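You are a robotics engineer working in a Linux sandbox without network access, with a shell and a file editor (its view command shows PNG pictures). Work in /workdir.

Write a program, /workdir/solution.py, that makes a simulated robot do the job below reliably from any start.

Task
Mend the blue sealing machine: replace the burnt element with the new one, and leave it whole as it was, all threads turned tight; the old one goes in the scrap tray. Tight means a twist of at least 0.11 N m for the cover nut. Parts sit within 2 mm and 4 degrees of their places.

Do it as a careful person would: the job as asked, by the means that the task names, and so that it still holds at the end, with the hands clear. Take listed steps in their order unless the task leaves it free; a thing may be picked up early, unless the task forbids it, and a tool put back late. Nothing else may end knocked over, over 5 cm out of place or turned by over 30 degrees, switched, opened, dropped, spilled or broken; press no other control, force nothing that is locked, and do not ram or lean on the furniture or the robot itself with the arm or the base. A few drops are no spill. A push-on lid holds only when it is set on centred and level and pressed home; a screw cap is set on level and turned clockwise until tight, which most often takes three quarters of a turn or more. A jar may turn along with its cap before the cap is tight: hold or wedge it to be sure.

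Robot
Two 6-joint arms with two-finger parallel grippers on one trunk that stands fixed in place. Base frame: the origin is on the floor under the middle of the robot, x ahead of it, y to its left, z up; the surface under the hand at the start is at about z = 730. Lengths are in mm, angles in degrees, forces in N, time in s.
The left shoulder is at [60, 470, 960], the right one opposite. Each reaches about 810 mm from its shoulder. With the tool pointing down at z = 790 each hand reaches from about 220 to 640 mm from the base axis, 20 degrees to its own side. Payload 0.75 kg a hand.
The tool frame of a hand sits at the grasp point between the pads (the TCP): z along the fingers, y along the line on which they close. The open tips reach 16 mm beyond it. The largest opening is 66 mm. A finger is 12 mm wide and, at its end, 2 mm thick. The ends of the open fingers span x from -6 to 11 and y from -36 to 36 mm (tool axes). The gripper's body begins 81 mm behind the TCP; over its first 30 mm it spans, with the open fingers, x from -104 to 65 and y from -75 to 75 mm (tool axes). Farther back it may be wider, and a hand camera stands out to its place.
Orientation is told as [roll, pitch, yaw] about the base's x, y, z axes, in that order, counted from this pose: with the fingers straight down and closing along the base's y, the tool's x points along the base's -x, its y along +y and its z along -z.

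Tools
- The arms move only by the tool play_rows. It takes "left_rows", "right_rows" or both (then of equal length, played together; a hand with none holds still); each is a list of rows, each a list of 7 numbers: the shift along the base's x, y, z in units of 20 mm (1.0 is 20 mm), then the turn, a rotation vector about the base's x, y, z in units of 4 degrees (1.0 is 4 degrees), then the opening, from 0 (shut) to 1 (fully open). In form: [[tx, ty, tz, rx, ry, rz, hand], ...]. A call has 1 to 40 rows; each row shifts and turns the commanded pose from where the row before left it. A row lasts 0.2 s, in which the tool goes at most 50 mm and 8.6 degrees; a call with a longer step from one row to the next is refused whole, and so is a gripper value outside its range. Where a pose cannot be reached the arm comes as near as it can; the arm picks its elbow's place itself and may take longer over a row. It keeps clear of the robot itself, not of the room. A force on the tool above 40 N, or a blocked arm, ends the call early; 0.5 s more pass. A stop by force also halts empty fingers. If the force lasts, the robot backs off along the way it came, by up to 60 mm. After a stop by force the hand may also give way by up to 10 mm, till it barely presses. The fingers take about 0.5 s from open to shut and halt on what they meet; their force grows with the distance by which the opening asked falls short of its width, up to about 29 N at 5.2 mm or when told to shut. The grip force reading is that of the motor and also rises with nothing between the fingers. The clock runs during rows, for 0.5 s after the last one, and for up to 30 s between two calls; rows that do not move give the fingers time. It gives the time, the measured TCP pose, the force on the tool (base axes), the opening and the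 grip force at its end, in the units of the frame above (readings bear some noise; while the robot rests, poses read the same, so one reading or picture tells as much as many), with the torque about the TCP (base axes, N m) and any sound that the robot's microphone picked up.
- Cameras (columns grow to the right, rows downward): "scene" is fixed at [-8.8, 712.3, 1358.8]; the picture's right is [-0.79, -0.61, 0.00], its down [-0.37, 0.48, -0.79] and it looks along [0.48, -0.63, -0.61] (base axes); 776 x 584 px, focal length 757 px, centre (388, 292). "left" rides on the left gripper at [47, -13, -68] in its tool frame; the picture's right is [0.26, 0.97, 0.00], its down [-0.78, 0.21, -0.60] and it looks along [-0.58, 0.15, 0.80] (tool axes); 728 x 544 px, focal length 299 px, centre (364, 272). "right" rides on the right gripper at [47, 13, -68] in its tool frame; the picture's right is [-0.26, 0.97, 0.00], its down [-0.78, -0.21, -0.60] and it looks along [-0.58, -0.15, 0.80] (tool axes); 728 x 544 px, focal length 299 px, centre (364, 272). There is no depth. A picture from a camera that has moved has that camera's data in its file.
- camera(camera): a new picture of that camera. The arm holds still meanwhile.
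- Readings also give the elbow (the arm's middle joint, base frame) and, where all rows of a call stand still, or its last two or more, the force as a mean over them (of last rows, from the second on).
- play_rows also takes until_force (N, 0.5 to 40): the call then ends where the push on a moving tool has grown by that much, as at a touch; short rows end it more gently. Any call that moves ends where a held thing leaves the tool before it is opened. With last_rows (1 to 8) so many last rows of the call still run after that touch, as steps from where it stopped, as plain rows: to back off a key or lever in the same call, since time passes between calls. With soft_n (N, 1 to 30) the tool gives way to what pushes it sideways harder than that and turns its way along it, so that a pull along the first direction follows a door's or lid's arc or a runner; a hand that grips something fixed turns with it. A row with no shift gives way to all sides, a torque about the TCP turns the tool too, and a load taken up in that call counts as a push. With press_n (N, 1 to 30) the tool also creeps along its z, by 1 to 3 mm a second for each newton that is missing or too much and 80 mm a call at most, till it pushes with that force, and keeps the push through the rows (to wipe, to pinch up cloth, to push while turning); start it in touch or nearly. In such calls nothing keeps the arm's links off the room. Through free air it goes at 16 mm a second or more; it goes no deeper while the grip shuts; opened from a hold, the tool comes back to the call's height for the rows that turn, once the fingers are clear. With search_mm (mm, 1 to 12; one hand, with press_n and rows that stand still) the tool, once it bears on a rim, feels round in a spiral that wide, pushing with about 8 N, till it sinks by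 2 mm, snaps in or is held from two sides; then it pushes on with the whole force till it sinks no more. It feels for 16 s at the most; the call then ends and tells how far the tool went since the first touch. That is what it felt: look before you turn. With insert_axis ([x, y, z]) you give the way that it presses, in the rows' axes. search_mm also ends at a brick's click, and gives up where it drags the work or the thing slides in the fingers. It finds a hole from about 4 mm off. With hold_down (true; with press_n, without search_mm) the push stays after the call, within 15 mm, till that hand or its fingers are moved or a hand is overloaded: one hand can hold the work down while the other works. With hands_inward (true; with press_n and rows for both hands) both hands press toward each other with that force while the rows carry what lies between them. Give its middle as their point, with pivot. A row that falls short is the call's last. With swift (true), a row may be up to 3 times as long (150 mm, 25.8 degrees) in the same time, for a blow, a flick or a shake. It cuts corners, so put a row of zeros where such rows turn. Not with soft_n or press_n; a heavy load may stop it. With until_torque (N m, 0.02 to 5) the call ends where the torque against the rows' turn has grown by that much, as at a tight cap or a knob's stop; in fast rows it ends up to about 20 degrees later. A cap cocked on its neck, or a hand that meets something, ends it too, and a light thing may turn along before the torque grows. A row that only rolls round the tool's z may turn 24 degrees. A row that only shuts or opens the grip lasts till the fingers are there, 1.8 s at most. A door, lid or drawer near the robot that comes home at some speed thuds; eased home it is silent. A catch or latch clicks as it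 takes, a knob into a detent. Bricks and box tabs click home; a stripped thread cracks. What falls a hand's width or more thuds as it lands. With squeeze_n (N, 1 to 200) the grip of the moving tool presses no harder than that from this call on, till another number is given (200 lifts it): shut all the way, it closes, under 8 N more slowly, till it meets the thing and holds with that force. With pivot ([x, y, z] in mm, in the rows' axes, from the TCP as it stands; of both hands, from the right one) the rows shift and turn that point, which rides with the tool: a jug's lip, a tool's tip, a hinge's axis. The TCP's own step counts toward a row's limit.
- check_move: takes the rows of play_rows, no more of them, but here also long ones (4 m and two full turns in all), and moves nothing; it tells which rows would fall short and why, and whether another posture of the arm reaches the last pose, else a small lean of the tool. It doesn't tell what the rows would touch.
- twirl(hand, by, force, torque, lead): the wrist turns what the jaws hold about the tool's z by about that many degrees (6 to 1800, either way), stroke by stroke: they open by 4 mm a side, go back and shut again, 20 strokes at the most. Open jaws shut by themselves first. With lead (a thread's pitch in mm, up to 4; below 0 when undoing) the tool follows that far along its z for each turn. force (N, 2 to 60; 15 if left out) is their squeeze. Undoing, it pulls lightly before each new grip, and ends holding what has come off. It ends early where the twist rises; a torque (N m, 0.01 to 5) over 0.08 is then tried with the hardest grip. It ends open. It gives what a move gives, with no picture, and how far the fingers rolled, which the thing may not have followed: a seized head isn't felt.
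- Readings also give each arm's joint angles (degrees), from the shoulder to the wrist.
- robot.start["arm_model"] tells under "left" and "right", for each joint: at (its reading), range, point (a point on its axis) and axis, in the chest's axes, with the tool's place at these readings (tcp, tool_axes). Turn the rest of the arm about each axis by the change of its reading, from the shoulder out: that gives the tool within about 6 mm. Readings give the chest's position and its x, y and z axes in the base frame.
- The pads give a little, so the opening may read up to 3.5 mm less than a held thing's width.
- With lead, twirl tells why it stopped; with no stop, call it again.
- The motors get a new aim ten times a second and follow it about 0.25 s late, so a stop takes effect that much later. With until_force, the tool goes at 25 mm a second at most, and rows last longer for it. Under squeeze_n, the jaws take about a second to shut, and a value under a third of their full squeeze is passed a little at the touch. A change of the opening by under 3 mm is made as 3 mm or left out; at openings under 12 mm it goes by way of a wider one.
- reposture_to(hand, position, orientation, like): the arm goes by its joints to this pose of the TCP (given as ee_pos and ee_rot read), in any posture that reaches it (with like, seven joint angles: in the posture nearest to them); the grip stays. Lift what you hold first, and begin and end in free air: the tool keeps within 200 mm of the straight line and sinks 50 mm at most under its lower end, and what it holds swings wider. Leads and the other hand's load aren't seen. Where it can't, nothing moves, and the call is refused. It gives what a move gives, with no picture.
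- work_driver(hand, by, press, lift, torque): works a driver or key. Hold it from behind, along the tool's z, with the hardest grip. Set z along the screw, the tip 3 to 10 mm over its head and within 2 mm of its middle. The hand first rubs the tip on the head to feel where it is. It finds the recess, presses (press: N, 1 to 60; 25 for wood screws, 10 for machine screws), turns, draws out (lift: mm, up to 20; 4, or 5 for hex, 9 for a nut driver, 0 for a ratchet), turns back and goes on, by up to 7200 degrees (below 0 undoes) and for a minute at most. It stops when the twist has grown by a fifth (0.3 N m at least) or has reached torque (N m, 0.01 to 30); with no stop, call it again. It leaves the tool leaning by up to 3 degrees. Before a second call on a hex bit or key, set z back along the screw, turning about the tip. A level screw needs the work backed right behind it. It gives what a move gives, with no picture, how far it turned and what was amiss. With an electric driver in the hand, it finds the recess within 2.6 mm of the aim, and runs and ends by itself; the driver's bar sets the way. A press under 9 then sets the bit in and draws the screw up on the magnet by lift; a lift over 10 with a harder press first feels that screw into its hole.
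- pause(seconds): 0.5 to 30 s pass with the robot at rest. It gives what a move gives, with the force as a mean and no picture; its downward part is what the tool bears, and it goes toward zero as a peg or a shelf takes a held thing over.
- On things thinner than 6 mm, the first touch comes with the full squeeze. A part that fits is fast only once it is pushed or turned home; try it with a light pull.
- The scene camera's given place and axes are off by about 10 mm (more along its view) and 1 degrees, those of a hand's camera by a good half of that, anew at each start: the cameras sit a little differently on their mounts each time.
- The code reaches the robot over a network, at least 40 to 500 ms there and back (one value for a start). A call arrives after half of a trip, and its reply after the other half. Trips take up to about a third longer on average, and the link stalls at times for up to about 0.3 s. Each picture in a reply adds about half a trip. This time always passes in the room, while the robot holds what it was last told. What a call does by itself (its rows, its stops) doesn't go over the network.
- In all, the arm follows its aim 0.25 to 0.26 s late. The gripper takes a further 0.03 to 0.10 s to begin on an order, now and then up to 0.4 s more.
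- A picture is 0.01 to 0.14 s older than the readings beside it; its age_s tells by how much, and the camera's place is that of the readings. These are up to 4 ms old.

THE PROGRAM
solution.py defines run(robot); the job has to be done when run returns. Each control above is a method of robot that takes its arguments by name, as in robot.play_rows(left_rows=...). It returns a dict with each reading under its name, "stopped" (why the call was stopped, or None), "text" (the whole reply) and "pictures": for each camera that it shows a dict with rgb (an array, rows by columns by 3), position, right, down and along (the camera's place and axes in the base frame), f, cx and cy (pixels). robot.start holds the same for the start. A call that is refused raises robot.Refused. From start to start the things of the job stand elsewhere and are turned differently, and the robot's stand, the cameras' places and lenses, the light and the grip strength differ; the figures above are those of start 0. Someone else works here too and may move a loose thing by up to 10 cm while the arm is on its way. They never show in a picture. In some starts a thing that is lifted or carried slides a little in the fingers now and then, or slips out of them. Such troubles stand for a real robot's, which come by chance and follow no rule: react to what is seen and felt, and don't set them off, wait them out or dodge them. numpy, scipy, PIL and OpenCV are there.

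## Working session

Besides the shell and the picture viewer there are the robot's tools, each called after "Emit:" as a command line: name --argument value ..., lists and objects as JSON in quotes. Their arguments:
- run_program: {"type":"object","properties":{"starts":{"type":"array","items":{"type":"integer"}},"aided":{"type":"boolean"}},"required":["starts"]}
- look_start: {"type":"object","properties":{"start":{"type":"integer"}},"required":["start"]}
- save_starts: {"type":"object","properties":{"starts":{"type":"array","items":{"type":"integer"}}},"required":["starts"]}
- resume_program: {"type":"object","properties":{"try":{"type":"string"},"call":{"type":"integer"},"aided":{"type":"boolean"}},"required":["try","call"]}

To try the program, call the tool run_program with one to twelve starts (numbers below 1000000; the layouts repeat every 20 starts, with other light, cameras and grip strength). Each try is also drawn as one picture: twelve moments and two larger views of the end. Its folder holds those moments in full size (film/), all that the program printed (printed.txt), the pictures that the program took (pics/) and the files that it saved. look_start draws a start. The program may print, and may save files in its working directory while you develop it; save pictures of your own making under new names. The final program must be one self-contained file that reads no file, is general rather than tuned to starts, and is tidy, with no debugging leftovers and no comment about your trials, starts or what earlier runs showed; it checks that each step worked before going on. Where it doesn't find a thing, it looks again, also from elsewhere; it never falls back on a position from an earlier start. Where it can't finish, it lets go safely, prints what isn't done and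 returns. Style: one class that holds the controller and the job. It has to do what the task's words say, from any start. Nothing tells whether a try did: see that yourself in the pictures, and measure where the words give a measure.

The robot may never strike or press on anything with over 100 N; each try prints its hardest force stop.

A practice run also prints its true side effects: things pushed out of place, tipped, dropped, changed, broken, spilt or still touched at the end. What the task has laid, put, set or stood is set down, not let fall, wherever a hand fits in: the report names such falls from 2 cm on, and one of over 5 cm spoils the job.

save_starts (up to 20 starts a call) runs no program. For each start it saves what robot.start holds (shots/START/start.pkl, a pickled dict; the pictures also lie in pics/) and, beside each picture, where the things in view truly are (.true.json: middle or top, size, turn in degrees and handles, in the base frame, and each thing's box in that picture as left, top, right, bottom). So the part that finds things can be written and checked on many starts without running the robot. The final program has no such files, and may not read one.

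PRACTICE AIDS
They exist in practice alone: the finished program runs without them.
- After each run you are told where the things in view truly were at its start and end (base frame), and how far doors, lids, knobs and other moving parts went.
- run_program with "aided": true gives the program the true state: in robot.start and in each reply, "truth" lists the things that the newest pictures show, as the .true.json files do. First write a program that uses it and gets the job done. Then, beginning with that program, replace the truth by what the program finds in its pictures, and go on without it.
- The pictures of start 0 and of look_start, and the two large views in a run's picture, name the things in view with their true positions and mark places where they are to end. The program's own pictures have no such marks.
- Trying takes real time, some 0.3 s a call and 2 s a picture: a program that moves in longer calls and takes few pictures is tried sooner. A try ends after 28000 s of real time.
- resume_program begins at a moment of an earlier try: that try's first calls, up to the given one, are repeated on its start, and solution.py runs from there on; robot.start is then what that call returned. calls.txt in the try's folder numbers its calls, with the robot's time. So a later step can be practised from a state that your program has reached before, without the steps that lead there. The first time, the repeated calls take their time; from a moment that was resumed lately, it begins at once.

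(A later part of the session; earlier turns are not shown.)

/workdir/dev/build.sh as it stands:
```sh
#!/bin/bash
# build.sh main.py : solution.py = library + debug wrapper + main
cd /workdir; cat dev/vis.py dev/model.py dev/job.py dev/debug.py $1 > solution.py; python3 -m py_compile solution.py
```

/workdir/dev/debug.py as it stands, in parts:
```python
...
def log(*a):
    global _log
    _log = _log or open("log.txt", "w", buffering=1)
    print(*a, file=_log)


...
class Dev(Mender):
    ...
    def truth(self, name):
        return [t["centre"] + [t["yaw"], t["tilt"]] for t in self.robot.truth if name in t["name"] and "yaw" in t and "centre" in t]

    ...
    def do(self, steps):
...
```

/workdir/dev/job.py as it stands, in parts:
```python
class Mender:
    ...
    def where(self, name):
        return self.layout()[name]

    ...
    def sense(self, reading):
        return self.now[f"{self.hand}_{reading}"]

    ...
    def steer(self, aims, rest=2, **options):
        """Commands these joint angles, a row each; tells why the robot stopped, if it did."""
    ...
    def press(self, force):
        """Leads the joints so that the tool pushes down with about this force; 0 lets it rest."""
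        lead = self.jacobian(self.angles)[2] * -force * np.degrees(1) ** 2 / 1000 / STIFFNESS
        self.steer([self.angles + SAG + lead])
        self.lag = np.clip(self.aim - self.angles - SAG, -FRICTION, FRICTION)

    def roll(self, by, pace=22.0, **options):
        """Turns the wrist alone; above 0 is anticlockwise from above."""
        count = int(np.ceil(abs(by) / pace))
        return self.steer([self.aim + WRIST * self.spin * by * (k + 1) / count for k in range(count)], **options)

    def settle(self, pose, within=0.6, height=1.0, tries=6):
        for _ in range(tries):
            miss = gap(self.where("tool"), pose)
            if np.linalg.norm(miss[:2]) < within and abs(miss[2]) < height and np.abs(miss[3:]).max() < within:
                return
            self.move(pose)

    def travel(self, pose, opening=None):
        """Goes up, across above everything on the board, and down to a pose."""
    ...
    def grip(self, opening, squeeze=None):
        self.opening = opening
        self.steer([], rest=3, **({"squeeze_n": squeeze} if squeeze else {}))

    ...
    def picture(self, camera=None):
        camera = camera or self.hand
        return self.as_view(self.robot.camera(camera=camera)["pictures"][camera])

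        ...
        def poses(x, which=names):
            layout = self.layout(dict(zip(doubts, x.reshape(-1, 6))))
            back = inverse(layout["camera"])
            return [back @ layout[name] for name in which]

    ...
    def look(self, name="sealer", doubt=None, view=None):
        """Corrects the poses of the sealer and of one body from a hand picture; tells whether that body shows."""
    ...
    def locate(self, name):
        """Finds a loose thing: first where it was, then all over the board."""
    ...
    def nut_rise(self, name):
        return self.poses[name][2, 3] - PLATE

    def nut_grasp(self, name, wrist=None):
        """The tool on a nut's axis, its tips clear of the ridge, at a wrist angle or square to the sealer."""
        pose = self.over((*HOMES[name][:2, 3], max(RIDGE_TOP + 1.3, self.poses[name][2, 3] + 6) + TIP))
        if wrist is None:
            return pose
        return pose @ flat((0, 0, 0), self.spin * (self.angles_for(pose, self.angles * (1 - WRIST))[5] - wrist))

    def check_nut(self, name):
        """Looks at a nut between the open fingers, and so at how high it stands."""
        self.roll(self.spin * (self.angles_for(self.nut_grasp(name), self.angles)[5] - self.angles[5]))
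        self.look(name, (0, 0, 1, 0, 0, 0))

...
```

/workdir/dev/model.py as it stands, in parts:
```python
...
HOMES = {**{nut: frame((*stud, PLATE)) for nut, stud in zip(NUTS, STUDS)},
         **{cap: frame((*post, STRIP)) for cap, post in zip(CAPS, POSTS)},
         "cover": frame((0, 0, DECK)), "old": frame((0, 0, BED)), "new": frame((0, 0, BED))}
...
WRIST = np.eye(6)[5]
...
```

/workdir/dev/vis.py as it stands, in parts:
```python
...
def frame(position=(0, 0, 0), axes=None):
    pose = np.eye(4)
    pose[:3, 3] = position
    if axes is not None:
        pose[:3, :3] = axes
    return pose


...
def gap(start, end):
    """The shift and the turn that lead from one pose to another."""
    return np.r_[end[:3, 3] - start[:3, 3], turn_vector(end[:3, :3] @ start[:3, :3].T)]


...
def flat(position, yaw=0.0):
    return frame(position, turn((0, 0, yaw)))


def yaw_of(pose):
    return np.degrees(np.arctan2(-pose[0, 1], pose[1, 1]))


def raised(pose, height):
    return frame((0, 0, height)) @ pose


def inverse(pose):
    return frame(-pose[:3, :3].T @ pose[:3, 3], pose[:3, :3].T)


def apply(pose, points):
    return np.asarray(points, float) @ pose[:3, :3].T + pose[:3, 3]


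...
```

```bash
cd /workdir; cat runs/027_start7/log.txt | cut -c1-200 | grep -v "^look" | awk '/^      \./{n++; if(n>11) next} {print}'
```

```text
== step test_nut0
      . [572] t=1033.3 p=[-29.29  42.47  91.27] yaw=-0.2 tilt=[-1.6  -0.76] F=[-5.4, -5.0, -0.4] M=[0.03, -0.1, -0.09] w=30.0 g=0.0 lag=[-0.12  0.01  0.47 -0.09 -0.98  0.06]
      . [573] t=1036.4 p=[-28.03  43.09  89.95] yaw=-150.3 tilt=[-1.26 -0.49] F=[0.6, 0.1, -1.5] M=[0.06, -0.04, -0.1] w=30.0 g=0.1 lag=[-0.09 -0.07  0.34  0.02 -0.26 -0.22]
      . [574] t=1037.7 p=[-28.36  41.53  86.54] yaw=-149.5 tilt=[0.18 0.3 ] F=[7.6, 7.5, -3.2] M=[-0.02, 0.12, -0.14] w=30.0 g=0.1 lag=[ 0.31 -0.67  0.34 -0.34 -0.01 -0.07]
      . [575] t=1039.0 p=[-29.07  40.16  87.01] yaw=-149.6 tilt=[ 0.03 -0.26] F=[3.3, 1.2, -4.0] M=[-0.03, 0.11, 0.03] w=30.0 g=0.0 lag=[ 0.34 -0.69 -0.25 -0.11 -0.13  0.37]
      . [576] t=1040.3 p=[-29.57  42.17  87.63] yaw=-149.5 tilt=[0.1  0.02] F=[1.0, 0.7, -3.5] M=[-0.1, -0.01, 0.04] w=30.0 g=0.0 lag=[ 0.21 -0.69 -0.18  0.22 -0.24 -0.32]
      . [577] t=1041.6 p=[-30.    43.49  87.68] yaw=-149.3 tilt=[0.04 0.33] F=[3.8, 4.5, -2.6] M=[0.04, -0.05, -0.05] w=30.0 g=0.0 lag=[-0.27 -0.66  0.52 -0.02 -0.02 -0.08]
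      . [578] t=1042.9 p=[-30.05  42.38  87.44] yaw=-149.2 tilt=[0.14 0.16] F=[5.9, 7.5, -2.1] M=[0.05, 0.04, 0.05] w=30.0 g=0.1 lag=[-0.42 -0.5   0.37 -0.29  0.25  0.7 ]
      . [579] t=1044.2 p=[-29.73  40.8   87.34] yaw=-149.8 tilt=[-0.08 -0.09] F=[-4.9, -4.2, 1.8] M=[0.1, -0.07, 0.06] w=30.0 g=0.1 lag=[-0.42  0.65 -0.24 -0.28  0.16  0.45]
      . [580] t=1045.9 p=[-29.94  40.72  87.35] yaw=-149.9 tilt=[-0.17 -0.14] F=[-4.5, -4.8, -0.2] M=[0.07, -0.08, 0.06] w=20.7 g=14.5 lag=[-0.42  0.62 -0.2  -0.31  0.03  0.37]
      . [581] t=1047.2 p=[-29.94  40.72  87.35] yaw=-149.9 tilt=[-0.17 -0.14] F=[4.3, 3.1, 4.2] M=[-0.01, 0.08, 0.05] w=20.7 g=13.8 lag=[0.   0.63 0.36 0.29 0.   0.  ]
   gripped [ 2.43 -0.16 26.57] 20.7 13.8 ([396.0, -119.0, 808.0, -84.0, 0], [[421.0, -161.0, 794.0, -88.0, 0]])
      . [584] t=1064.2 p=[-28.69  40.56  86.49] yaw=-19.7 tilt=[-0.83 -0.46] F=[2.5, 1.8, 2.9] M=[-0.05, -0.03, 0.14] w=20.7 g=13.8 lag=[ 0.22 -0.01  1.35 -0.05 -1.1   0.6 ]
   end None [-0.44  1.9  25.7 ] lag=-0.60 M [-0.05, -0.03, 0.14] w 20.7 ([393.0, -120.0, 808.0, 46.0, 0], [[419.0, -161.0, 794.0, -87.0, 0]])
   k 0 None yaw=-24.0 lag=-0.56 M [-0.05, -0.02, 0.14] w 20.7 [-0.23  2.18 25.69] ([393.0, -120.0, 807.0, 40.0, 0], [[419.0, -161.0, 794.0, -87.0, 0]])
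   k 1 None yaw=-30.2 lag=-0.49 M [0.05, -0.06, 0.13] w 20.7 [-0.06  2.41 25.7 ] ([393.0, -120.0, 807.0, 34.0, 0], [[419.0, -161.0, 794.0, -87.0, 0]])
   k 2 None yaw=-36.0 lag=-0.59 M [0.07, -0.18, 0.17] w 20.7 [ 0.15  2.6  25.6 ] ([393.0, -120.0, 807.0, 28.0, 0], [[419.0, -161.0, 794.0, -87.0, 0]])
   k 3 None yaw=-41.6 lag=-1.10 M [0.11, -0.17, 0.16] w 20.7 [ 0.42  2.75 25.81] ([393.0, -120.0, 807.0, 23.0, 0], [[419.0, -161.0, 794.0, -87.0, 0]])
   k 4 None yaw=-48.1 lag=-0.58 M [-0.01, 0.09, 0.12] w 20.7 [ 0.74  2.85 25.7 ] ([393.0, -120.0, 807.0, 17.0, 0], [[419.0, -161.0, 794.0, -87.0, 0]])
   k 5 None yaw=-53.9 lag=-0.83 M [-0.08, 0.15, 0.04] w 20.7 [ 1.11  2.93 25.41] ([393.0, -120.0, 807.0, 16.0, 0], [[419.0, -161.0, 794.0, -87.0, 0]])
   k 6 None yaw=-59.9 lag=-0.82 M [-0.07, 0.16, 0.11] w 21.0 [ 1.4   2.98 24.8 ] ([393.0, -120.0, 807.0, 16.0, 0], [[419.0, -161.0, 794.0, -87.0, 0]])
   k 7 None yaw=-66.2 lag=-0.47 M [-0.02, 0.15, 0.14] w 21.0 [ 1.61  3.06 24.6 ] ([393.0, -120.0, 807.0, 14.0, 0], [[419.0, -161.0, 794.0, -87.0, 0]])
   k 8 None yaw=-72.2 lag=-0.43 M [-0.01, 0.08, 0.12] w 21.0 [ 1.78  3.06 24.49] ([393.0, -120.0, 807.0, 11.0, 0], [[419.0, -161.0, 794.0, -87.0, 0]])
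   k 9 None yaw=-77.8 lag=-0.85 M [-0.04, 0.14, 0.1] w 21.3 [ 1.59  2.94 24.31] ([393.0, -120.0, 807.0, 11.0, 0], [[419.0, -161.0, 794.0, -87.0, 0]])
   k 10 None yaw=-84.1 lag=-0.55 M [-0.01, 0.13, 0.06] w 21.0 [ 1.78  2.95 24.21] ([393.0, -120.0, 807.0, 11.0, 0], [[419.0, -161.0, 794.0, -87.0, 0]])
   k 11 None yaw=-90.0 lag=-0.56 M [-0.07, 0.07, 0.13] w 21.0 [ 1.99  2.81 24.3 ] ([393.0, -120.0, 807.0, 10.0, 0], [[419.0, -161.0, 794.0, -87.0, 0]])
   k 12 None yaw=-96.0 lag=-0.57 M [0.01, 0.06, 0.13] w 21.0 [ 2.17  2.79 24.2 ] ([393.0, -120.0, 807.0, 10.0, 0], [[419.0, -161.0, 794.0, -87.0, 0]])
   k 13 None yaw=-101.9 lag=-0.61 M [-0.02, 0.1, 0.13] w 21.0 [ 2.5   2.65 24.09] ([393.0, -120.0, 807.0, 10.0, 0], [[419.0, -161.0, 794.0, -87.0, 0]])
   rise 1.7651467269429872 ([393.0, -120.0, 807.0, 10.0, 0], [[419.0, -161.0, 794.0, -87.0, 0]])
== checkpoint seated 619 1122.3
   gripped [ 2.24 -0.48 22.13] 20.4 32.4 ([393.0, -120.0, 807.0, 10.0, 0], [[419.0, -161.0, 794.0, -87.0, 0]])
   k 0 yaw=27.6 lag=-0.56 M [-0.28, -0.03, 0.14] w 20.4 [ 2.31 -0.41 22.13] ([393.0, -120.0, 807.0, 9.0, 0], [[419.0, -161.0, 794.0, -87.0, 0]])
   k 1 yaw=26.3 lag=-0.70 M [-0.02, -0.01, 0.24] w 20.4 [ 2.31 -0.44 22.02] ([393.0, -120.0, 807.0, 8.0, 0], [[419.0, -161.0, 794.0, -87.0, 0]])
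   k 2 yaw=24.6 lag=-0.51 M [-0.13, -0.19, 0.13] w 20.4 [ 2.31 -0.37 22.02] ([393.0, -120.0, 807.0, 6.0, 0], [[419.0, -161.0, 794.0, -87.0, 0]])
   k 3 yaw=23.0 lag=-0.37 M [-0.31, -0.05, 0.18] w 20.4 [ 2.5  -0.33 22.01] ([393.0, -120.0, 807.0, 6.0, 0], [[419.0, -161.0, 794.0, -87.0, 0]])
   k 4 yaw=21.8 lag=-0.71 M [-0.14, -0.18, 0.19] w 20.4 [ 2.61 -0.36 22.01] ([393.0, -120.0, 807.0, 5.0, 0], [[419.0, -161.0, 794.0, -87.0, 0]])
   k 5 yaw=19.9 lag=-0.27 M [-0.05, 0.0, 0.19] w 20.4 [ 2.75 -0.26 22.1 ] ([393.0, -120.0, 807.0, 5.0, 0], [[419.0, -161.0, 794.0, -87.0, 0]])
   k 6 yaw=18.7 lag=-0.57 M [-0.07, -0.01, 0.21] w 20.4 [ 2.69 -0.21 22.1 ] ([393.0, -120.0, 807.0, 4.0, 0], [[419.0, -161.0, 794.0, -87.0, 0]])
   k 7 yaw=17.0 lag=-0.25 M [-0.13, 0.07, 0.17] w 20.4 [ 2.83 -0.22 22.07] ([393.0, -120.0, 807.0, 4.0, 0], [[419.0, -161.0, 794.0, -87.0, 0]])
   k 8 yaw=15.6 lag=-0.43 M [-0.08, 0.08, 0.23] w 20.4 [ 2.78 -0.22 21.98] ([393.0, -120.0, 807.0, 3.0, 0], [[419.0, -161.0, 794.0, -87.0, 0]])
   k 9 yaw=13.8 lag=-0.06 M [-0.13, 0.07, 0.21] w 20.7 [ 2.75 -0.18 22.07] ([393.0, -120.0, 807.0, 2.0, 0], [[419.0, -161.0, 794.0, -87.0, 0]])
   k 10 yaw=12.8 lag=-0.64 M [-0.2, 0.11, 0.19] w 20.7 [ 2.72 -0.16 22.08] ([393.0, -120.0, 807.0, 1.0, 0], [[419.0, -161.0, 794.0, -87.0, 0]])
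   k 11 yaw=11.2 lag=-0.47 M [-0.17, 0.13, 0.21] w 20.7 [ 2.71 -0.1  22.07] ([393.0, -120.0, 807.0, 0.0, 0], [[419.0, -161.0, 794.0, -87.0, 0]])
   k 12 yaw=9.7 lag=-0.54 M [-0.07, 0.01, 0.27] w 20.7 [ 2.57 -0.12 22.08] ([393.0, -120.0, 807.0, -1.0, 0], [[419.0, -161.0, 794.0, -87.0, 0]])
   k 13 yaw=8.1 lag=-0.37 M [0.01, -0.02, 0.28] w 20.7 [ 2.78 -0.13 22.07] ([393.0, -120.0, 807.0, -2.0, 0], [[419.0, -161.0, 794.0, -87.0, 0]])
   k 14 yaw=6.5 lag=-0.28 M [-0.09, 0.08, 0.28] w 20.7 [ 2.88 -0.1  22.06] ([393.0, -120.0, 807.0, -2.0, 0], [[419.0, -161.0, 794.0, -87.0, 0]])
   k 15 yaw=5.1 lag=-0.37 M [-0.08, 0.09, 0.25] w 20.7 [ 2.75 -0.06 22.06] ([393.0, -120.0, 807.0, -3.0, 0], [[419.0, -161.0, 794.0, -87.0, 0]])
   k 16 yaw=3.4 lag=-0.16 M [0.14, -0.14, 0.3] w 20.7 [ 2.76 -0.05 22.06] ([393.0, -120.0, 807.0, -3.0, 0], [[419.0, -161.0, 794.0, -87.0, 0]])
   k 17 yaw=2.3 lag=-0.56 M [-0.04, -0.07, 0.24] w 20.7 [ 2.74  0.02 22.06] ([393.0, -120.0, 807.0, -4.0, 0], [[419.0, -161.0, 794.0, -87.0, 0]])
   k 18 yaw=0.5 lag=-0.18 M [-0.09, 0.08, 0.25] w 20.7 [ 2.84 -0.03 22.14] ([393.0, -120.0, 807.0, -5.0, 0], [[419.0, -161.0, 794.0, -87.0, 0]])
   k 19 yaw=-0.9 lag=-0.27 M [-0.13, 0.08, 0.26] w 20.7 [ 2.97 -0.   22.13] ([393.0, -120.0, 807.0, -5.0, 0], [[419.0, -161.0, 794.0, -87.0, 0]])
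   k 20 yaw=-2.5 lag=-0.16 M [-0.02, 0.0, 0.24] w 20.7 [ 2.85  0.04 22.13] ([393.0, -120.0, 807.0, -5.0, 0], [[419.0, -161.0, 794.0, -87.0, 0]])
   k 21 yaw=-3.9 lag=-0.24 M [-0.15, 0.1, 0.25] w 20.7 [ 2.98  0.06 22.12] ([393.0, -120.0, 807.0, -6.0, 0], [[419.0, -161.0, 794.0, -87.0, 0]])
== checkpoint test_nut0 670 1189.6
```

```bash
cd /workdir; grep -vE "^      \." runs/013_start7/log.txt | sed -n '/step unscrew_nut0/,/step park_nut0/p;/step unscrew_nut1/,/step park_nut1/p' | cut -c1-200;  grep -vE "^      \." runs/013_start12/log.txt | sed -n '/step unscrew_nut0/,/step park_nut0/p;/step unscrew_nut1/,/step park_nut1/p' | cut -c1-200; python3 dev/lk.py 2 2 crop=214,222,514,472 024_start7:104,106,108,110
```

```text
== step unscrew_nut0
look 15 [29] board:0.00[-0.31  0.06 -0.01] sealer:0.92[ 0.5  -0.29 -0.08] len=403
look 16 [31] board:0.00[0.12 0.06 0.24] sealer:0.63[-0.64 -0.05  0.13] len=202
look 17 [52] board:0.00[ 0.2  -0.04  0.19] sealer:0.68[-0.51 -0.01 -0.45] nut 0:0.50[1.52] len=169
look 18 [64] board:0.00[ 0.05 -0.09  0.28] sealer:0.69[0.67 0.13 0.32] nut 0:0.51[1.4] len=179
look 19 [75] board:0.00[ 0.01 -0.14  0.17] sealer:0.69[-0.41 -0.46 -0.31] nut 0:0.52[0.19] len=168
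look 20 [87] board:0.00[-0.05 -0.1   0.14] sealer:0.66[-1.27  0.05  0.54] nut 0:0.50[1.18] len=179
look 21 [99] board:0.00[ 0.19 -0.1   0.21] sealer:0.66[0.1  0.14 0.38] nut 0:0.45[0.5] len=184
look 22 [111] board:0.00[ 0.02 -0.08  0.15] sealer:0.68[-1.91 -0.32  0.53] nut 0:0.46[1.33] len=177
look 23 [123] board:0.00[0.03 0.09 0.2 ] sealer:0.74[-0.1   0.1   0.16] nut 0:0.49[0.47] len=178
== checkpoint unscrew_nut0 123 235.9
== step park_nut0
== step unscrew_nut1
look 30 [147] board:0.00[-0.04  0.11 -0.01] sealer:0.95[0.84 0.67 0.34] len=360
look 31 [149] board:0.00[ 0.33  0.04 -0.01] sealer:0.93[-0.1  -0.17  0.04] len=330
look 32 [169] board:0.00[ 0.54  0.19 -0.07] sealer:0.68[-0.32  0.32  0.16] nut 1:0.68[1.59] len=302
look 33 [181] board:0.00[ 0.5   0.24 -0.08] sealer:0.68[0.06 0.05 0.01] nut 1:0.70[0.88] len=313
look 34 [193] board:0.00[ 0.34  0.18 -0.04] sealer:0.69[-0.22 -0.15 -0.  ] nut 1:0.69[0.9] len=314
look 35 [204] board:0.00[ 0.43  0.23 -0.07] sealer:0.69[ 0.2   0.17 -0.08] nut 1:0.68[0.89] len=314
look 36 [214] board:0.00[ 0.28  0.15 -0.04] sealer:0.67[ 0.02 -0.13  0.04] nut 1:0.71[0.88] len=314
look 37 [226] board:0.00[ 0.52  0.17 -0.04] sealer:0.68[-0.21  0.16 -0.01] nut 1:0.69[0.95] len=313
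look 38 [237] board:0.00[ 0.37  0.17 -0.07] sealer:0.70[-0.11 -0.05 -0.02] nut 1:0.62[0.77] len=326
== checkpoint unscrew_nut1 237 437.1
== step park_nut1
== step unscrew_nut0
look 17 [33] board:0.00[-0.3  -0.02 -0.03] sealer:0.89[-0.25  0.43  0.02] len=394
look 18 [35] board:0.00[-0.97  0.36  0.18] sealer:0.72[0.32 0.64 0.12] len=155
look 19 [53] board:0.00[-1.33  0.64  0.09] sealer:0.74[0.25 0.5  0.15] nut 0:0.45[2.79] len=151
look 20 [63] board:0.00[-1.26  0.53  0.01] sealer:0.74[-0.12 -0.14  0.04] nut 0:0.49[0.5] len=152
look 21 [71] board:0.00[-1.08  0.36 -0.02] sealer:0.73[-0.37 -0.45 -0.19] nut 0:0.51[0.59] len=153
look 22 [80] board:0.00[-0.65  0.27 -0.01] sealer:0.73[-0.37  0.05 -0.11] nut 0:0.53[0.81] len=150
look 23 [91] board:0.00[-0.68  0.27 -0.07] sealer:0.75[ 0.19 -0.06 -0.11] nut 0:0.53[0.85] len=151
look 24 [99] board:0.00[-0.66  0.29 -0.04] sealer:0.73[-0.12 -0.03  0.1 ] nut 0:0.49[0.99] len=154
look 25 [110] board:0.00[-1.01  0.39 -0.04] sealer:0.75[0.47 0.48 0.14] nut 0:0.59[0.73] len=153
== checkpoint unscrew_nut0 110 210.6
== step park_nut0
== step unscrew_nut1
look 32 [135] board:0.00[-0.56  0.07 -0.1 ] sealer:0.93[-0.16 -0.61 -0.44] len=362
look 33 [137] board:0.00[-1.33 -0.27 -0.16] sealer:0.85[ 0.22 -0.19 -0.08] len=326
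look 34 [157] board:0.00[-0.9   0.73 -0.28] sealer:0.82[-0.47  1.27 -0.25] nut 1:0.53[3.32] len=239
look 35 [167] board:0.00[-1.22  0.72 -0.19] sealer:0.81[-0.24  0.06 -0.04] nut 1:0.52[0.96] len=248
look 36 [179] board:0.00[-0.87  0.75 -0.25] sealer:0.83[0.24 0.01 0.03] nut 1:0.50[0.96] len=249
look 37 [188] board:0.00[-1.06  0.75 -0.22] sealer:0.87[-0.03 -0.04 -0.04] nut 1:0.53[0.91] len=250
look 38 [198] board:0.00[-0.82  0.81 -0.18] sealer:0.80[-0.09 -0.01  0.12] nut 1:0.55[0.89] len=251
look 39 [210] board:0.00[-1.19  0.83 -0.12] sealer:0.81[-0.14  0.12 -0.05] nut 1:0.54[0.95] len=258
look 40 [221] board:0.00[-1.34 -0.1  -0.17] sealer:0.72[ 0.08 -1.76 -0.16] nut 1:0.59[0.11] len=292
== checkpoint unscrew_nut1 221 391.9
== step park_nut1
```

View /tmp/a.png

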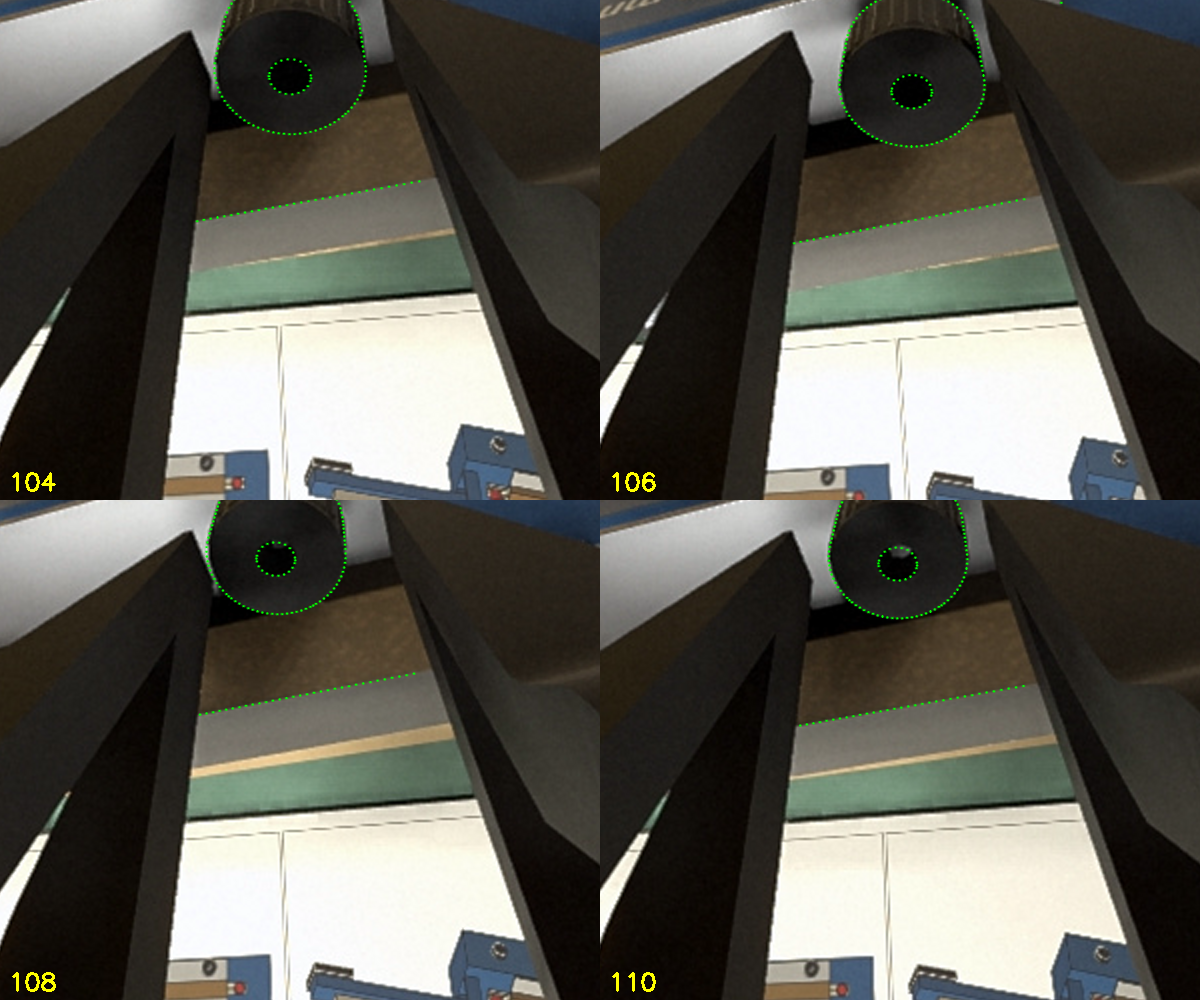

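```bash
cd /workdir; cat > dev/m4.py <<'EOF'
class X(Dev):
    def tr(m):
        m.picture()
        return m.truth("cover nut")[0], m.truth("blue")
    def off(m,name): return apply(inverse(m.where("tool")),m.where(name)[:3,3])
    def mz(m):
        out=[]
        for k in range(2):
            m.steer([],rest=10); out.append(m.sense("moment")[2])
        return out
    def firm(m,name,torque,pace=3):
        pose=raised(m.nut_grasp(name),-4)@flat((0,0,0),-40)@frame((-2,0,0))
        m.roll(yaw_of(pose)-yaw_of(m.where("tool")))
        if abs(m.off(name)[0]-2)>1 or abs(gap(m.where("tool"),pose)[2])>1: m.settle(pose, within=0.8, tries=5)
        m.grip(0,200); m.press(0)
        log("   gripped", m.off(name), m.sense("width"), m.sense("gripper_force"), m.tr())
        y=yaw_of(m.where('tool'))
        s=m.roll(-80,pace=pace,until_torque=torque)
        log("   T",torque,s,f"turned={y-yaw_of(m.where('tool')):.1f}","M",m.sense("moment")[2],m.mz(),"w",m.sense("width"),m.off(name),m.tr())
        m.press(0); m.grip(27)
        return s
    def test(m,name):
        m.press(0)
        m.settle(m.nut_grasp(name))
        m.grip(27)
        m.roll(20); m.roll(-20,pace=3); log("   free",m.mz())
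        for k in range(6):
            if m.firm(name,0.1): break
        for t in (0.1,0.13,0.16,0.2,0.25,0.3): m.firm(name,t)
def run(robot):
    m=X(robot,'024_start7/down_nut0')
    m.do([("test","nut 0")])
EOF
dev/build.sh dev/m4.py
```

```text
(no output)
```

Emit:
resume_program --try "024_start7" --call 571 --aided true

```text
start 7: the program ran to its end; ended at 1289 s after 144 calls; force stops 0; side effects: seal cover is still touched; picture: runs/028_start7/film.png
truly, at the start (base frame, mm): new element middle [315.0, -50.0, 756.0], turned -90.0 degrees; non-stick cover middle [430.0, -160.0, 803.0], turned -90.0 degrees; terminal cap middle [430.0, -72.0, 815.0], turned -90.0 degrees; terminal cap middle [430.0, -248.0, 815.0], turned -90.0 degrees; cover nut middle [402.0, -118.0, 807.0], turned -90.0 degrees; cover nut middle [458.0, -202.0, 807.0], turned -90.0 degrees; burnt element middle [430.0, -160.0, 805.0], turned -90.0 degrees; scrap tray top [310.0, -330.0, 744.0], turned -90.0 degrees; sealing machine arm middle [430.0, -412.0, 843.0], turned to 178.0 degrees (shut 0.0, open 178.0); blue sealing machine middle [426.0, -160.0, 794.0], turned -90.0 degrees; sealer repair work board middle [355.0, -180.0, 742.0], turned -90.0 degrees; scrap tray middle [310.0, -330.0, 751.0], turned -90.0 degrees; sealer repair leaflet middle [673.0, -128.0, 863.0], turned -95.0 degrees
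truly, at the end (base frame, mm): new element middle [425.0, -161.0, 805.0], turned -87.0 degrees; non-stick cover middle [425.0, -161.0, 803.0], turned -88.0 degrees; terminal cap middle [420.0, -72.0, 815.0], turned -76.0 degrees; terminal cap middle [428.0, -248.0, 815.0], turned -87.0 degrees; cover nut middle [395.0, -120.0, 807.0], turned -8.0 degrees; cover nut middle [277.0, -170.0, 748.0], turned 98.0 degrees; burnt element middle [310.0, -329.0, 746.0], turned -90.0 degrees; scrap tray top [310.0, -330.0, 744.0], turned -90.0 degrees; blue sealing machine middle [420.0, -161.0, 794.0], turned -87.0 degrees; sealer repair work board middle [355.0, -180.0, 742.0], turned -90.0 degrees; scrap tray middle [310.0, -330.0, 751.0], turned -90.0 degrees; sealer repair leaflet middle [673.0, -128.0, 863.0], turned -95.0 degrees; sealing machine arm middle [436.0, -413.0, 843.0], turned to 178.0 degrees (shut 0.0, open 178.0); kitchen scale tare button middle [514.0, 445.0, 779.0], slid to -0.0 (shut 0.0, open 2.0); marker pen middle [510.0, 630.0, 769.0], turned -172.0 degrees; kitchen scale middle [600.0, 500.0, 769.0], turned -90.0 degrees
truly, parts that move: sealing machine arm turns from 0 (shut) to 178 (open) degrees: 178 at the start, 178 to 178 on the way, 178 at the end; kitchen scale tare button slides from 0 (shut) to 2 (open) mm: -0 at the start, -0 to -0 on the way, -0 at the end
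```

```bash
cd /workdir; cat runs/028_start7/log.txt | cut -c1-250 | grep -v "^look" | grep -vE "^      \."
```

```text
== step test_nut0
   free [0.04, 0.05]
   gripped [ 1.75  0.   22.9 ] 20.7 33.4 ([396.0, -119.0, 808.0, -84.0, 0], [[421.0, -161.0, 794.0, -88.0, 0]])
   T 0.1 None turned=79.8 M 0.15 [0.16, 0.15] w 20.7 [ 2.08  0.25 22.78] ([396.0, -119.0, 808.0, -163.0, 0], [[421.0, -161.0, 794.0, -88.0, 0]])
   gripped [ 0.65 -0.06 22.19] 20.4 33.0 ([396.0, -119.0, 808.0, -152.0, 0], [[421.0, -160.0, 794.0, -88.0, 0]])
   T 0.1 None turned=79.6 M 0.14 [0.13, 0.13] w 20.4 [ 0.64  0.3  22.25] ([396.0, -119.0, 808.0, 128.0, 0], [[421.0, -160.0, 794.0, -88.0, 0]])
   gripped [ 1.91 -0.35 21.6 ] 20.7 32.9 ([396.0, -119.0, 808.0, 128.0, 0], [[421.0, -160.0, 794.0, -88.0, 0]])
   T 0.1 None turned=80.0 M 0.08 [0.05, 0.03] w 20.7 [ 1.99  0.35 21.54] ([396.0, -119.0, 808.0, 48.0, 0], [[421.0, -160.0, 794.0, -88.0, 0]])
   gripped [ 2.21 -0.19 22.4 ] 20.7 32.7 ([396.0, -119.0, 808.0, 48.0, 0], [[421.0, -160.0, 794.0, -88.0, 0]])
   [628] stopped in row 17 (right hand): the torque grew by the amount asked; the commanded pose is now the measured one
   T 0.1 stopped in row 17 (right hand): the torque grew by the amount asked; the commanded pose is now the measured one turned=46.9 M -0.3 [-0.18, -0.18] w 20.7 [ 2.15 -0.18 22.45] ([396.0, -119.0, 807.0, 7.0, 0], [[421.0, -160.0, 794.0, -88.0, 0]])
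   gripped [ 1.25 -0.46 22.69] 20.7 32.9 ([396.0, -119.0, 807.0, 7.0, 0], [[421.0, -160.0, 794.0, -88.0, 0]])
   [643] stopped in row 3 (right hand): the torque grew by the amount asked; the commanded pose is now the measured one
   T 0.1 stopped in row 3 (right hand): the torque grew by the amount asked; the commanded pose is now the measured one turned=4.9 M -0.27 [-0.17, -0.22] w 20.4 [ 1.79 -0.34 22.66] ([396.0, -119.0, 807.0, 5.0, 0], [[421.0, -160.0, 794.0, -88.0, 0]])
   gripped [ 1.68 -0.53 22.98] 20.7 32.5 ([395.0, -120.0, 807.0, 6.0, 0], [[421.0, -161.0, 794.0, -88.0, 0]])
   [656] stopped in row 3 (right hand): the torque grew by the amount asked; the commanded pose is now the measured one
   T 0.13 stopped in row 3 (right hand): the torque grew by the amount asked; the commanded pose is now the measured one turned=4.3 M -0.38 [-0.15, -0.18] w 20.4 [ 1.6  -0.4  22.97] ([395.0, -120.0, 807.0, 5.0, 0], [[421.0, -161.0, 794.0, -88.0, 0]])
   gripped [ 1.28 -0.5  22.21] 20.7 33.1 ([395.0, -120.0, 807.0, 6.0, 0], [[420.0, -161.0, 794.0, -88.0, 0]])
   [671] stopped in row 4 (right hand): the torque grew by the amount asked; the commanded pose is now the measured one
   T 0.16 stopped in row 4 (right hand): the torque grew by the amount asked; the commanded pose is now the measured one turned=9.0 M -0.14 [-0.18, -0.15] w 20.4 [ 2.   -0.58 22.16] ([395.0, -120.0, 807.0, 3.0, 0], [[420.0, -161.0, 794.0, -88.0, 0]])
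   gripped [ 2.07 -0.55 22.3 ] 20.7 32.9 ([395.0, -120.0, 807.0, 3.0, 0], [[420.0, -161.0, 794.0, -87.0, 0]])
   [685] stopped in row 8 (right hand): the torque grew by the amount asked; the commanded pose is now the measured one
   T 0.2 stopped in row 8 (right hand): the torque grew by the amount asked; the commanded pose is now the measured one turned=16.8 M -0.37 [-0.19, -0.14] w 20.4 [ 1.85 -0.13 22.12] ([395.0, -120.0, 807.0, 1.0, 0], [[420.0, -161.0, 794.0, -87.0, 0]])
   gripped [ 2.3  -1.08 23.51] 20.7 33.4 ([394.0, -120.0, 807.0, 2.0, 0], [[420.0, -161.0, 794.0, -87.0, 0]])
   [695] stopped in row 15 (right hand): the torque grew by the amount asked; the commanded pose is now the measured one
   T 0.25 stopped in row 15 (right hand): the torque grew by the amount asked; the commanded pose is now the measured one turned=40.3 M -0.22 [-0.09, -0.11] w 20.7 [ 6.12  0.42 23.79] ([394.0, -120.0, 807.0, -4.0, 0], [[420.0, -161.0, 794.0, -87.0, 0
   gripped [ 3.58 -0.86 22.54] 20.7 33.5 ([394.0, -120.0, 807.0, -4.0, 0], [[419.0, -161.0, 794.0, -87.0, 0]])
   [710] stopped in row 22 (right hand): the torque grew by the amount asked; the commanded pose is now the measured one
   T 0.3 stopped in row 22 (right hand): the torque grew by the amount asked; the commanded pose is now the measured one turned=60.9 M -0.1 [-0.13, -0.13] w 19.5 [10.17  1.36 22.68] ([394.0, -120.0, 807.0, -8.0, 0], [[419.0, -161.0, 794.0, -87.0, 0]]
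== checkpoint test_nut0 715 1288.5
```

```bash
cd /workdir; grep checkpoint runs/013_start12/log.txt; cat > dev/m4.py <<'EOF'
class X(Dev):
    def tr(m):
        m.picture()
        return m.truth("cover nut"), m.truth("blue")
    def off(m,name): return apply(inverse(m.where("tool")),m.where(name)[:3,3])
    def mz(m):
        out=[]
        for k in range(2):
            m.steer([],rest=10); out.append(m.sense("moment")[2])
        return out
    def hold(m,name,yaw):
        pose=raised(m.nut_grasp(name),-4)@flat((0,0,0),-yaw)@frame((-2.5,0,0))
        m.roll(yaw_of(pose)-yaw_of(m.where("tool")))
        if abs(m.off(name)[0]-2.5)>1 or abs(gap(m.where("tool"),pose)[2])>1: m.settle(pose, within=0.8, tries=5)
        m.grip(0,200); m.press(0)
        log("   gripped", m.off(name), m.sense("width"), m.sense("gripper_force"), m.tr())
    def firm(m,name,torque,pace=3,by=-80):
        m.hold(name,40 if by<0 else -40)
        y=yaw_of(m.where('tool'))
        s=m.roll(by,pace=pace,**({"until_torque":torque} if torque else {}))
        log("   T",torque,bool(s),f"turned={y-yaw_of(m.where('tool')):.1f}","M",m.sense("moment")[2],m.mz(),"w",m.sense("width"),m.off(name),m.tr())
        m.grip(27)
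        return s
    def test(m,name):
        m.locate("sealer")
        m.travel(raised(m.nut_grasp(name), 15), 34.0)
        m.look()
        m.settle(m.nut_grasp(name)); m.grip(27); m.check_nut(name); log("   rise",m.nut_rise(name))
        m.poses[name]=HOMES[name]
        m.roll(20); m.roll(-20,pace=3); log("   free",m.mz())
        m.hold(name,-30)
        for k in range(16):
            m.steer([m.aim+WRIST*m.spin*1.5*j for j in (1,2)],rest=6)
            log("   k",k,f"yaw={yaw_of(m.where('tool')):.1f}","M",m.sense("moment")[2],m.off(name),m.tr())
        m.press(0); m.grip(27)
        m.firm(name,0.1)
        m.hold(name,20)
        for k in range(8):
            m.steer([m.aim+WRIST*m.spin*-0.5*j for j in range(1,11)],rest=4)
            log("   k",k,f"yaw={yaw_of(m.where('tool')):.1f}","M",m.sense("moment")[2],m.off(name),m.tr())
        m.grip(27)
        m.firm(name,None,1,-35)
        m.firm(name,None,1,-35)
        m.check_nut(name); log("   rise",m.nut_rise(name))
def run(robot):
    m=X(robot,'013_start12/locate_new')
    m.do([("test","nut 0"),("test","nut 1")])
EOF
dev/build.sh dev/m4.py
```

```text
== checkpoint calibrate 19 46.3
== checkpoint locate_tray 27 64.2
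== checkpoint locate_new 31 71.7
== checkpoint unscrew_nut0 110 210.6
== checkpoint park_nut0 132 241.6
== checkpoint unscrew_nut1 221 391.9
== checkpoint park_nut1 243 424.7
```

Emit:
resume_program --try "013_start12" --call 31 --aided true

```text
start 12: the program ran to its end; ended at 414 s after 230 calls; force stops 0; side effects: none; picture: runs/029_start12/film.png
truly, at the start (base frame, mm): new element middle [265.0, 300.0, 756.0], turned -90.0 degrees; non-stick cover middle [380.0, 190.0, 803.0], turned -90.0 degrees; terminal cap middle [380.0, 278.0, 815.0], turned -90.0 degrees; terminal cap middle [380.0, 102.0, 815.0], turned -90.0 degrees; cover nut middle [352.0, 232.0, 807.0], turned -90.0 degrees; cover nut middle [408.0, 148.0, 807.0], turned -90.0 degrees; burnt element middle [380.0, 190.0, 805.0], turned -90.0 degrees; scrap tray top [260.0, 20.0, 744.0], turned -90.0 degrees; blue sealing machine middle [376.0, 190.0, 794.0], turned -90.0 degrees; sealer repair work board middle [305.0, 170.0, 742.0], turned -90.0 degrees
truly, at the end (base frame, mm): new element middle [265.0, 300.0, 756.0], turned -90.0 degrees; non-stick cover middle [382.0, 191.0, 803.0], turned -91.0 degrees; terminal cap middle [384.0, 279.0, 815.0], turned -91.0 degrees; terminal cap middle [381.0, 103.0, 815.0], turned -91.0 degrees; cover nut middle [355.0, 234.0, 807.0], turned -115.0 degrees; cover nut middle [409.0, 149.0, 807.0], turned -117.0 degrees; burnt element middle [382.0, 191.0, 805.0], turned -91.0 degrees; scrap tray top [260.0, 20.0, 744.0], turned -90.0 degrees; blue sealing machine middle [378.0, 192.0, 794.0], turned -91.0 degrees; sealer repair work board middle [305.0, 170.0, 742.0], turned -90.0 degrees; scrap tray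 middle [260.0, 20.0, 751.0], turned -90.0 degrees; sealing machine arm middle [378.0, -61.0, 843.0], turned to 178.0 degrees (shut 0.0, open 178.0); sealer repair leaflet middle [633.0, 169.0, 863.0], turned -91.0 degrees
truly, parts that move: sealing machine arm turns from 0 (shut) to 178 (open) degrees: 178 at the start, 178 to 178 on the way, 178 at the end
```

```bash
cd /workdir; cat runs/029_start12/log.txt | cut -c1-250 | grep -v "^look" | grep -vE "^      \." | sed 's/, 0\]/]/g; s/\.0,/,/g'
```

```text
== step test_nut0
   rise 1.4108992393255164
   free [0.13, 0.15]
   gripped [ 2.07  0.06 23.96] 20.6 32.9 ([[352, 232, 807, -90.0], [408, 148, 807, -90.0]], [[375, 190, 794, -90.0]])
   k 0 yaw=-27.8 M -0.2 [ 2.05  0.04 23.96] ([[352, 232, 807, -87.0], [408, 148, 807, -90.0]], [[375, 190, 794, -90.0]])
   k 1 yaw=-24.8 M -0.17 [ 1.95 -0.03 23.96] ([[352, 232, 807, -84.0], [408, 148, 807, -90.0]], [[375, 190, 794, -90.0]])
   k 2 yaw=-21.4 M -0.05 [ 1.98 -0.04 23.97] ([[352, 232, 807, -81.0], [408, 148, 807, -90.0]], [[375, 190, 794, -90.0]])
   k 3 yaw=-19.2 M -0.23 [ 2.08 -0.05 23.97] ([[352, 232, 807, -79.0], [408, 148, 807, -90.0]], [[375, 190, 794, -90.0]])
   k 4 yaw=-15.5 M -0.07 [ 2.07 -0.05 23.96] ([[352, 232, 807, -75.0], [408, 148, 807, -90.0]], [[375, 190, 794, -90.0]])
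   k 5 yaw=-12.4 M -0.1 [ 2.02 -0.08 24.06] ([[352, 232, 807, -72.0], [408, 148, 807, -90.0]], [[375, 190, 794, -90.0]])
   k 6 yaw=-9.3 M -0.06 [ 2.12 -0.14 24.06] ([[352, 232, 807, -69.0], [408, 148, 807, -90.0]], [[375, 190, 794, -90.0]])
   k 7 yaw=-6.5 M -0.13 [ 2.64 -0.16 23.76] ([[352, 232, 807, -66.0], [408, 148, 807, -90.0]], [[375, 190, 794, -90.0]])
   k 8 yaw=-3.3 M -0.06 [ 2.52 -0.15 23.86] ([[352, 232, 808, -63.0], [408, 148, 807, -90.0]], [[375, 190, 794, -90.0]])
   k 9 yaw=-1.0 M -0.18 [ 2.51 -0.15 23.86] ([[352, 232, 808, -61.0], [408, 148, 807, -90.0]], [[375, 190, 794, -90.0]])
   k 10 yaw=2.8 M -0.11 [ 2.5  -0.19 23.86] ([[352, 232, 808, -57.0], [408, 148, 807, -90.0]], [[375, 190, 794, -90.0]])
   k 11 yaw=5.2 M -0.12 [ 2.63 -0.08 23.85] ([[352, 232, 808, -54.0], [408, 148, 807, -90.0]], [[375, 190, 794, -90.0]])
   k 12 yaw=8.4 M -0.1 [ 2.57 -0.06 24.05] ([[352, 232, 808, -51.0], [408, 148, 807, -90.0]], [[375, 190, 794, -90.0]])
   k 13 yaw=11.7 M -0.08 [ 2.51 -0.08 24.14] ([[352, 232, 808, -48.0], [408, 148, 807, -90.0]], [[375, 190, 794, -90.0]])
   k 14 yaw=14.8 M -0.09 [ 2.52 -0.01 24.15] ([[352, 232, 808, -45.0], [408, 148, 807, -90.0]], [[375, 190, 794, -90.0]])
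   k 15 yaw=17.2 M -0.13 [ 2.62  0.02 24.05] ([[352, 232, 808, -42.0], [408, 148, 807, -90.0]], [[375, 190, 794, -90.0]])
   gripped [ 1.84 -0.3  24.14] 20.6 33.0 ([[352, 232, 808, -42.0], [408, 148, 807, -90.0]], [[375, 190, 794, -90.0]])
   [92] stopped in row 21 (left hand): the torque grew by the amount asked; the commanded pose is now the measured one
   T 0.1 True turned=56.0 M -0.3 [-0.21, -0.23] w 20.6 [ 1.5  -0.07 24.07] ([[352, 232, 807, -96.0], [408, 148, 807, -90.0]], [[375, 190, 794, -90.0]])
   gripped [ 2.06 -0.88 24.57] 20.6 33.1 ([[352, 233, 807, -95.0], [408, 149, 807, -90.0]], [[375, 191, 794, -90.0]])
   k 0 yaw=17.2 M 0.23 [ 2.62 -0.91 25.25] ([[352, 233, 808, -99.0], [408, 149, 808, -90.0]], [[376, 191, 794, -90.0]])
   k 1 yaw=12.1 M 0.27 [ 3.47 -1.15 25.25] ([[353, 233, 808, -103.0], [408, 149, 808, -90.0]], [[376, 191, 794, -90.0]])
   k 2 yaw=7.2 M 0.29 [ 4.04 -1.31 25.15] ([[354, 233, 808, -105.0], [409, 149, 808, -91.0]], [[377, 191, 794, -91.0]])
   k 3 yaw=2.1 M 0.15 [ 3.11 -1.65 25.18] ([[354, 233, 807, -106.0], [409, 149, 807, -91.0]], [[377, 191, 794, -91.0]])
   k 4 yaw=-3.1 M 0.15 [ 2.85 -1.66 25.29] ([[354, 233, 807, -107.0], [409, 149, 807, -91.0]], [[377, 191, 794, -91.0]])
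   k 5 yaw=-7.5 M 0.35 [ 2.66 -1.71 25.41] ([[354, 233, 807, -108.0], [409, 149, 807, -91.0]], [[377, 191, 794, -91.0]])
   k 6 yaw=-12.8 M 0.23 [ 2.39 -1.83 25.52] ([[354, 233, 807, -111.0], [409, 149, 807, -91.0]], [[377, 191, 794, -91.0]])
   k 7 yaw=-17.7 M 0.26 [ 2.47 -1.97 25.62] ([[354, 233, 807, -112.0], [409, 149, 807, -91.0]], [[377, 191, 794, -91.0]])
   gripped [ 2.18 -0.   24.65] 20.3 33.3 ([[354, 233, 807, -112.0], [409, 149, 807, -91.0]], [[377, 191, 794, -91.0]])
   T None False turned=34.6 M 0.18 [0.14, 0.09] w 19.7 [-3.42 -1.48 24.61] ([[354, 234, 807, -114.0], [409, 149, 807, -91.0]], [[377, 191, 794, -91.0]])
   gripped [ 2.42  0.12 25.76] 20.3 33.3 ([[354, 234, 807, -114.0], [409, 149, 807, -91.0]], [[377, 191, 794, -91.0]])
   T None False turned=34.6 M 0.11 [0.07, 0.08] w 19.4 [-2.96 -1.69 25.7 ] ([[355, 234, 807, -116.0], [409, 149, 807, -91.0]], [[377, 191, 794, -91.0]])
   rise 1.5247228464539333
== checkpoint test_nut0 145 241.3
== step test_nut1
   rise 1.32601173847047
   free [0.09, 0.1]
   gripped [ 2.74 -0.01 24.3 ] 20.6 33.2 ([[355, 234, 807, -116.0], [409, 149, 807, -91.0]], [[377, 191, 794, -91.0]])
   k 0 yaw=-29.1 M -0.18 [ 2.77  0.01 24.31] ([[355, 234, 807, -116.0], [409, 149, 807, -89.0]], [[377, 191, 794, -91.0]])
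   k 1 yaw=-26.1 M -0.18 [ 2.67 -0.03 24.31] ([[355, 234, 807, -116.0], [409, 149, 807, -86.0]], [[377, 191, 794, -91.0]])
   k 2 yaw=-22.9 M -0.17 [ 2.68  0.02 24.32] ([[355, 234, 807, -116.0], [409, 149, 807, -83.0]], [[377, 191, 794, -91.0]])
   k 3 yaw=-20.0 M -0.14 [ 2.66 -0.02 24.43] ([[355, 234, 807, -116.0], [409, 149, 807, -80.0]], [[377, 191, 794, -91.0]])
   k 4 yaw=-16.6 M -0.12 [ 2.76  0.01 24.33] ([[355, 234, 807, -116.0], [409, 149, 807, -76.0]], [[377, 191, 794, -91.0]])
   k 5 yaw=-13.6 M -0.09 [ 2.8  -0.11 24.32] ([[355, 234, 807, -116.0], [409, 149, 807, -73.0]], [[377, 191, 794, -91.0]])
   k 6 yaw=-10.6 M -0.09 [ 2.78 -0.07 24.32] ([[355, 234, 807, -116.0], [409, 149, 807, -70.0]], [[377, 191, 794, -91.0]])
   k 7 yaw=-7.8 M -0.08 [ 2.79 -0.14 24.42] ([[355, 234, 807, -116.0], [409, 149, 807, -67.0]], [[377, 191, 794, -91.0]])
   k 8 yaw=-4.9 M -0.1 [ 2.88 -0.11 24.42] ([[355, 234, 807, -116.0], [409, 149, 808, -65.0]], [[377, 191, 794, -91.0]])
   k 9 yaw=-1.7 M -0.15 [ 2.91 -0.1  24.41] ([[355, 234, 807, -116.0], [409, 149, 808, -61.0]], [[377, 191, 794, -91.0]])
   k 10 yaw=1.5 M -0.11 [ 2.87 -0.1  24.52] ([[355, 234, 807, -116.0], [409, 149, 808, -58.0]], [[378, 191, 794, -91.0]])
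   k 11 yaw=4.2 M -0.12 [ 2.82 -0.13 24.51] ([[355, 234, 807, -116.0], [409, 149, 808, -55.0]], [[378, 191, 794, -91.0]])
   k 12 yaw=7.3 M -0.08 [ 3.02 -0.06 24.41] ([[355, 234, 807, -116.0], [409, 149, 808, -52.0]], [[378, 191, 794, -91.0]])
   k 13 yaw=10.3 M -0.1 [ 2.93 -0.02 24.41] ([[355, 234, 807, -116.0], [409, 149, 808, -49.0]], [[378, 191, 794, -91.0]])
   k 14 yaw=12.9 M -0.19 [ 2.97 -0.09 24.41] ([[355, 234, 807, -116.0], [409, 149, 808, -47.0]], [[378, 191, 794, -91.0]])
   k 15 yaw=16.3 M -0.04 [ 2.99 -0.06 24.41] ([[355, 234, 807, -116.0], [409, 149, 808, -43.0]], [[378, 191, 794, -91.0]])
   gripped [ 2.61 -0.24 24.8 ] 20.6 32.6 ([[355, 234, 807, -116.0], [409, 149, 808, -43.0]], [[378, 191, 794, -91.0]])
   [208] stopped in row 20 (left hand): the torque grew by the amount asked; the commanded pose is now the measured one
   T 0.1 True turned=56.8 M -0.18 [-0.07, -0.09] w 20.6 [ 2.31 -0.   24.72] ([[355, 234, 807, -116.0], [409, 149, 807, -98.0]], [[377, 191, 794, -91.0]])
   gripped [ 3.1  -0.75 24.82] 20.3 33.3 ([[355, 234, 807, -116.0], [409, 149, 807, -98.0]], [[377, 192, 794, -91.0]])
   k 0 yaw=15.1 M 0.17 [ 3.08 -0.73 24.82] ([[355, 234, 807, -116.0], [409, 149, 807, -102.0]], [[377, 192, 794, -91.0]])
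   k 1 yaw=10.3 M 0.27 [ 3.11 -0.68 24.82] ([[355, 234, 807, -116.0], [409, 149, 807, -106.0]], [[377, 192, 794, -91.0]])
   k 2 yaw=5.5 M 0.24 [ 3.25 -0.78 24.92] ([[355, 234, 807, -116.0], [409, 149, 807, -108.0]], [[377, 192, 794, -91.0]])
   k 3 yaw=0.2 M 0.28 [ 3.1  -0.69 25.04] ([[355, 234, 807, -116.0], [409, 149, 807, -109.0]], [[377, 192, 794, -91.0]])
   k 4 yaw=-4.9 M 0.26 [ 3.62 -0.55 25.24] ([[355, 234, 807, -116.0], [409, 149, 807, -109.0]], [[377, 192, 794, -91.0]])
   k 5 yaw=-9.5 M 0.28 [ 3.56 -0.53 25.37] ([[355, 234, 807, -116.0], [409, 149, 807, -110.0]], [[377, 192, 794, -91.0]])
   k 6 yaw=-14.6 M 0.22 [ 3.77 -0.52 25.46] ([[355, 234, 807, -116.0], [409, 149, 807, -112.0]], [[377, 192, 794, -91.0]])
   k 7 yaw=-19.4 M 0.31 [ 3.59 -0.52 25.67] ([[355, 234, 807, -116.0], [409, 149, 807, -113.0]], [[377, 192, 794, -91.0]])
   gripped [ 2.46 -0.23 25.41] 20.3 33.1 ([[355, 234, 807, -115.0], [409, 149, 807, -113.0]], [[378, 192, 794, -91.0]])
   T None False turned=34.4 M 0.23 [0.24, 0.21] w 20.6 [ 0.76 -0.43 25.73] ([[355, 234, 807, -115.0], [409, 149, 807, -115.0]], [[378, 192, 794, -91.0]])
   gripped [ 1.83 -0.21 24.93] 20.3 32.7 ([[355, 234, 807, -115.0], [409, 149, 807, -115.0]], [[378, 192, 794, -91.0]])
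   T None False turned=34.4 M 0.24 [0.23, 0.21] w 20.6 [-0.83 -0.28 25.35] ([[355, 234, 807, -115.0], [409, 149, 807, -117.0]], [[378, 192, 794, -91.0]])
   rise 1.4555181171812563
== checkpoint test_nut1 261 413.8
```

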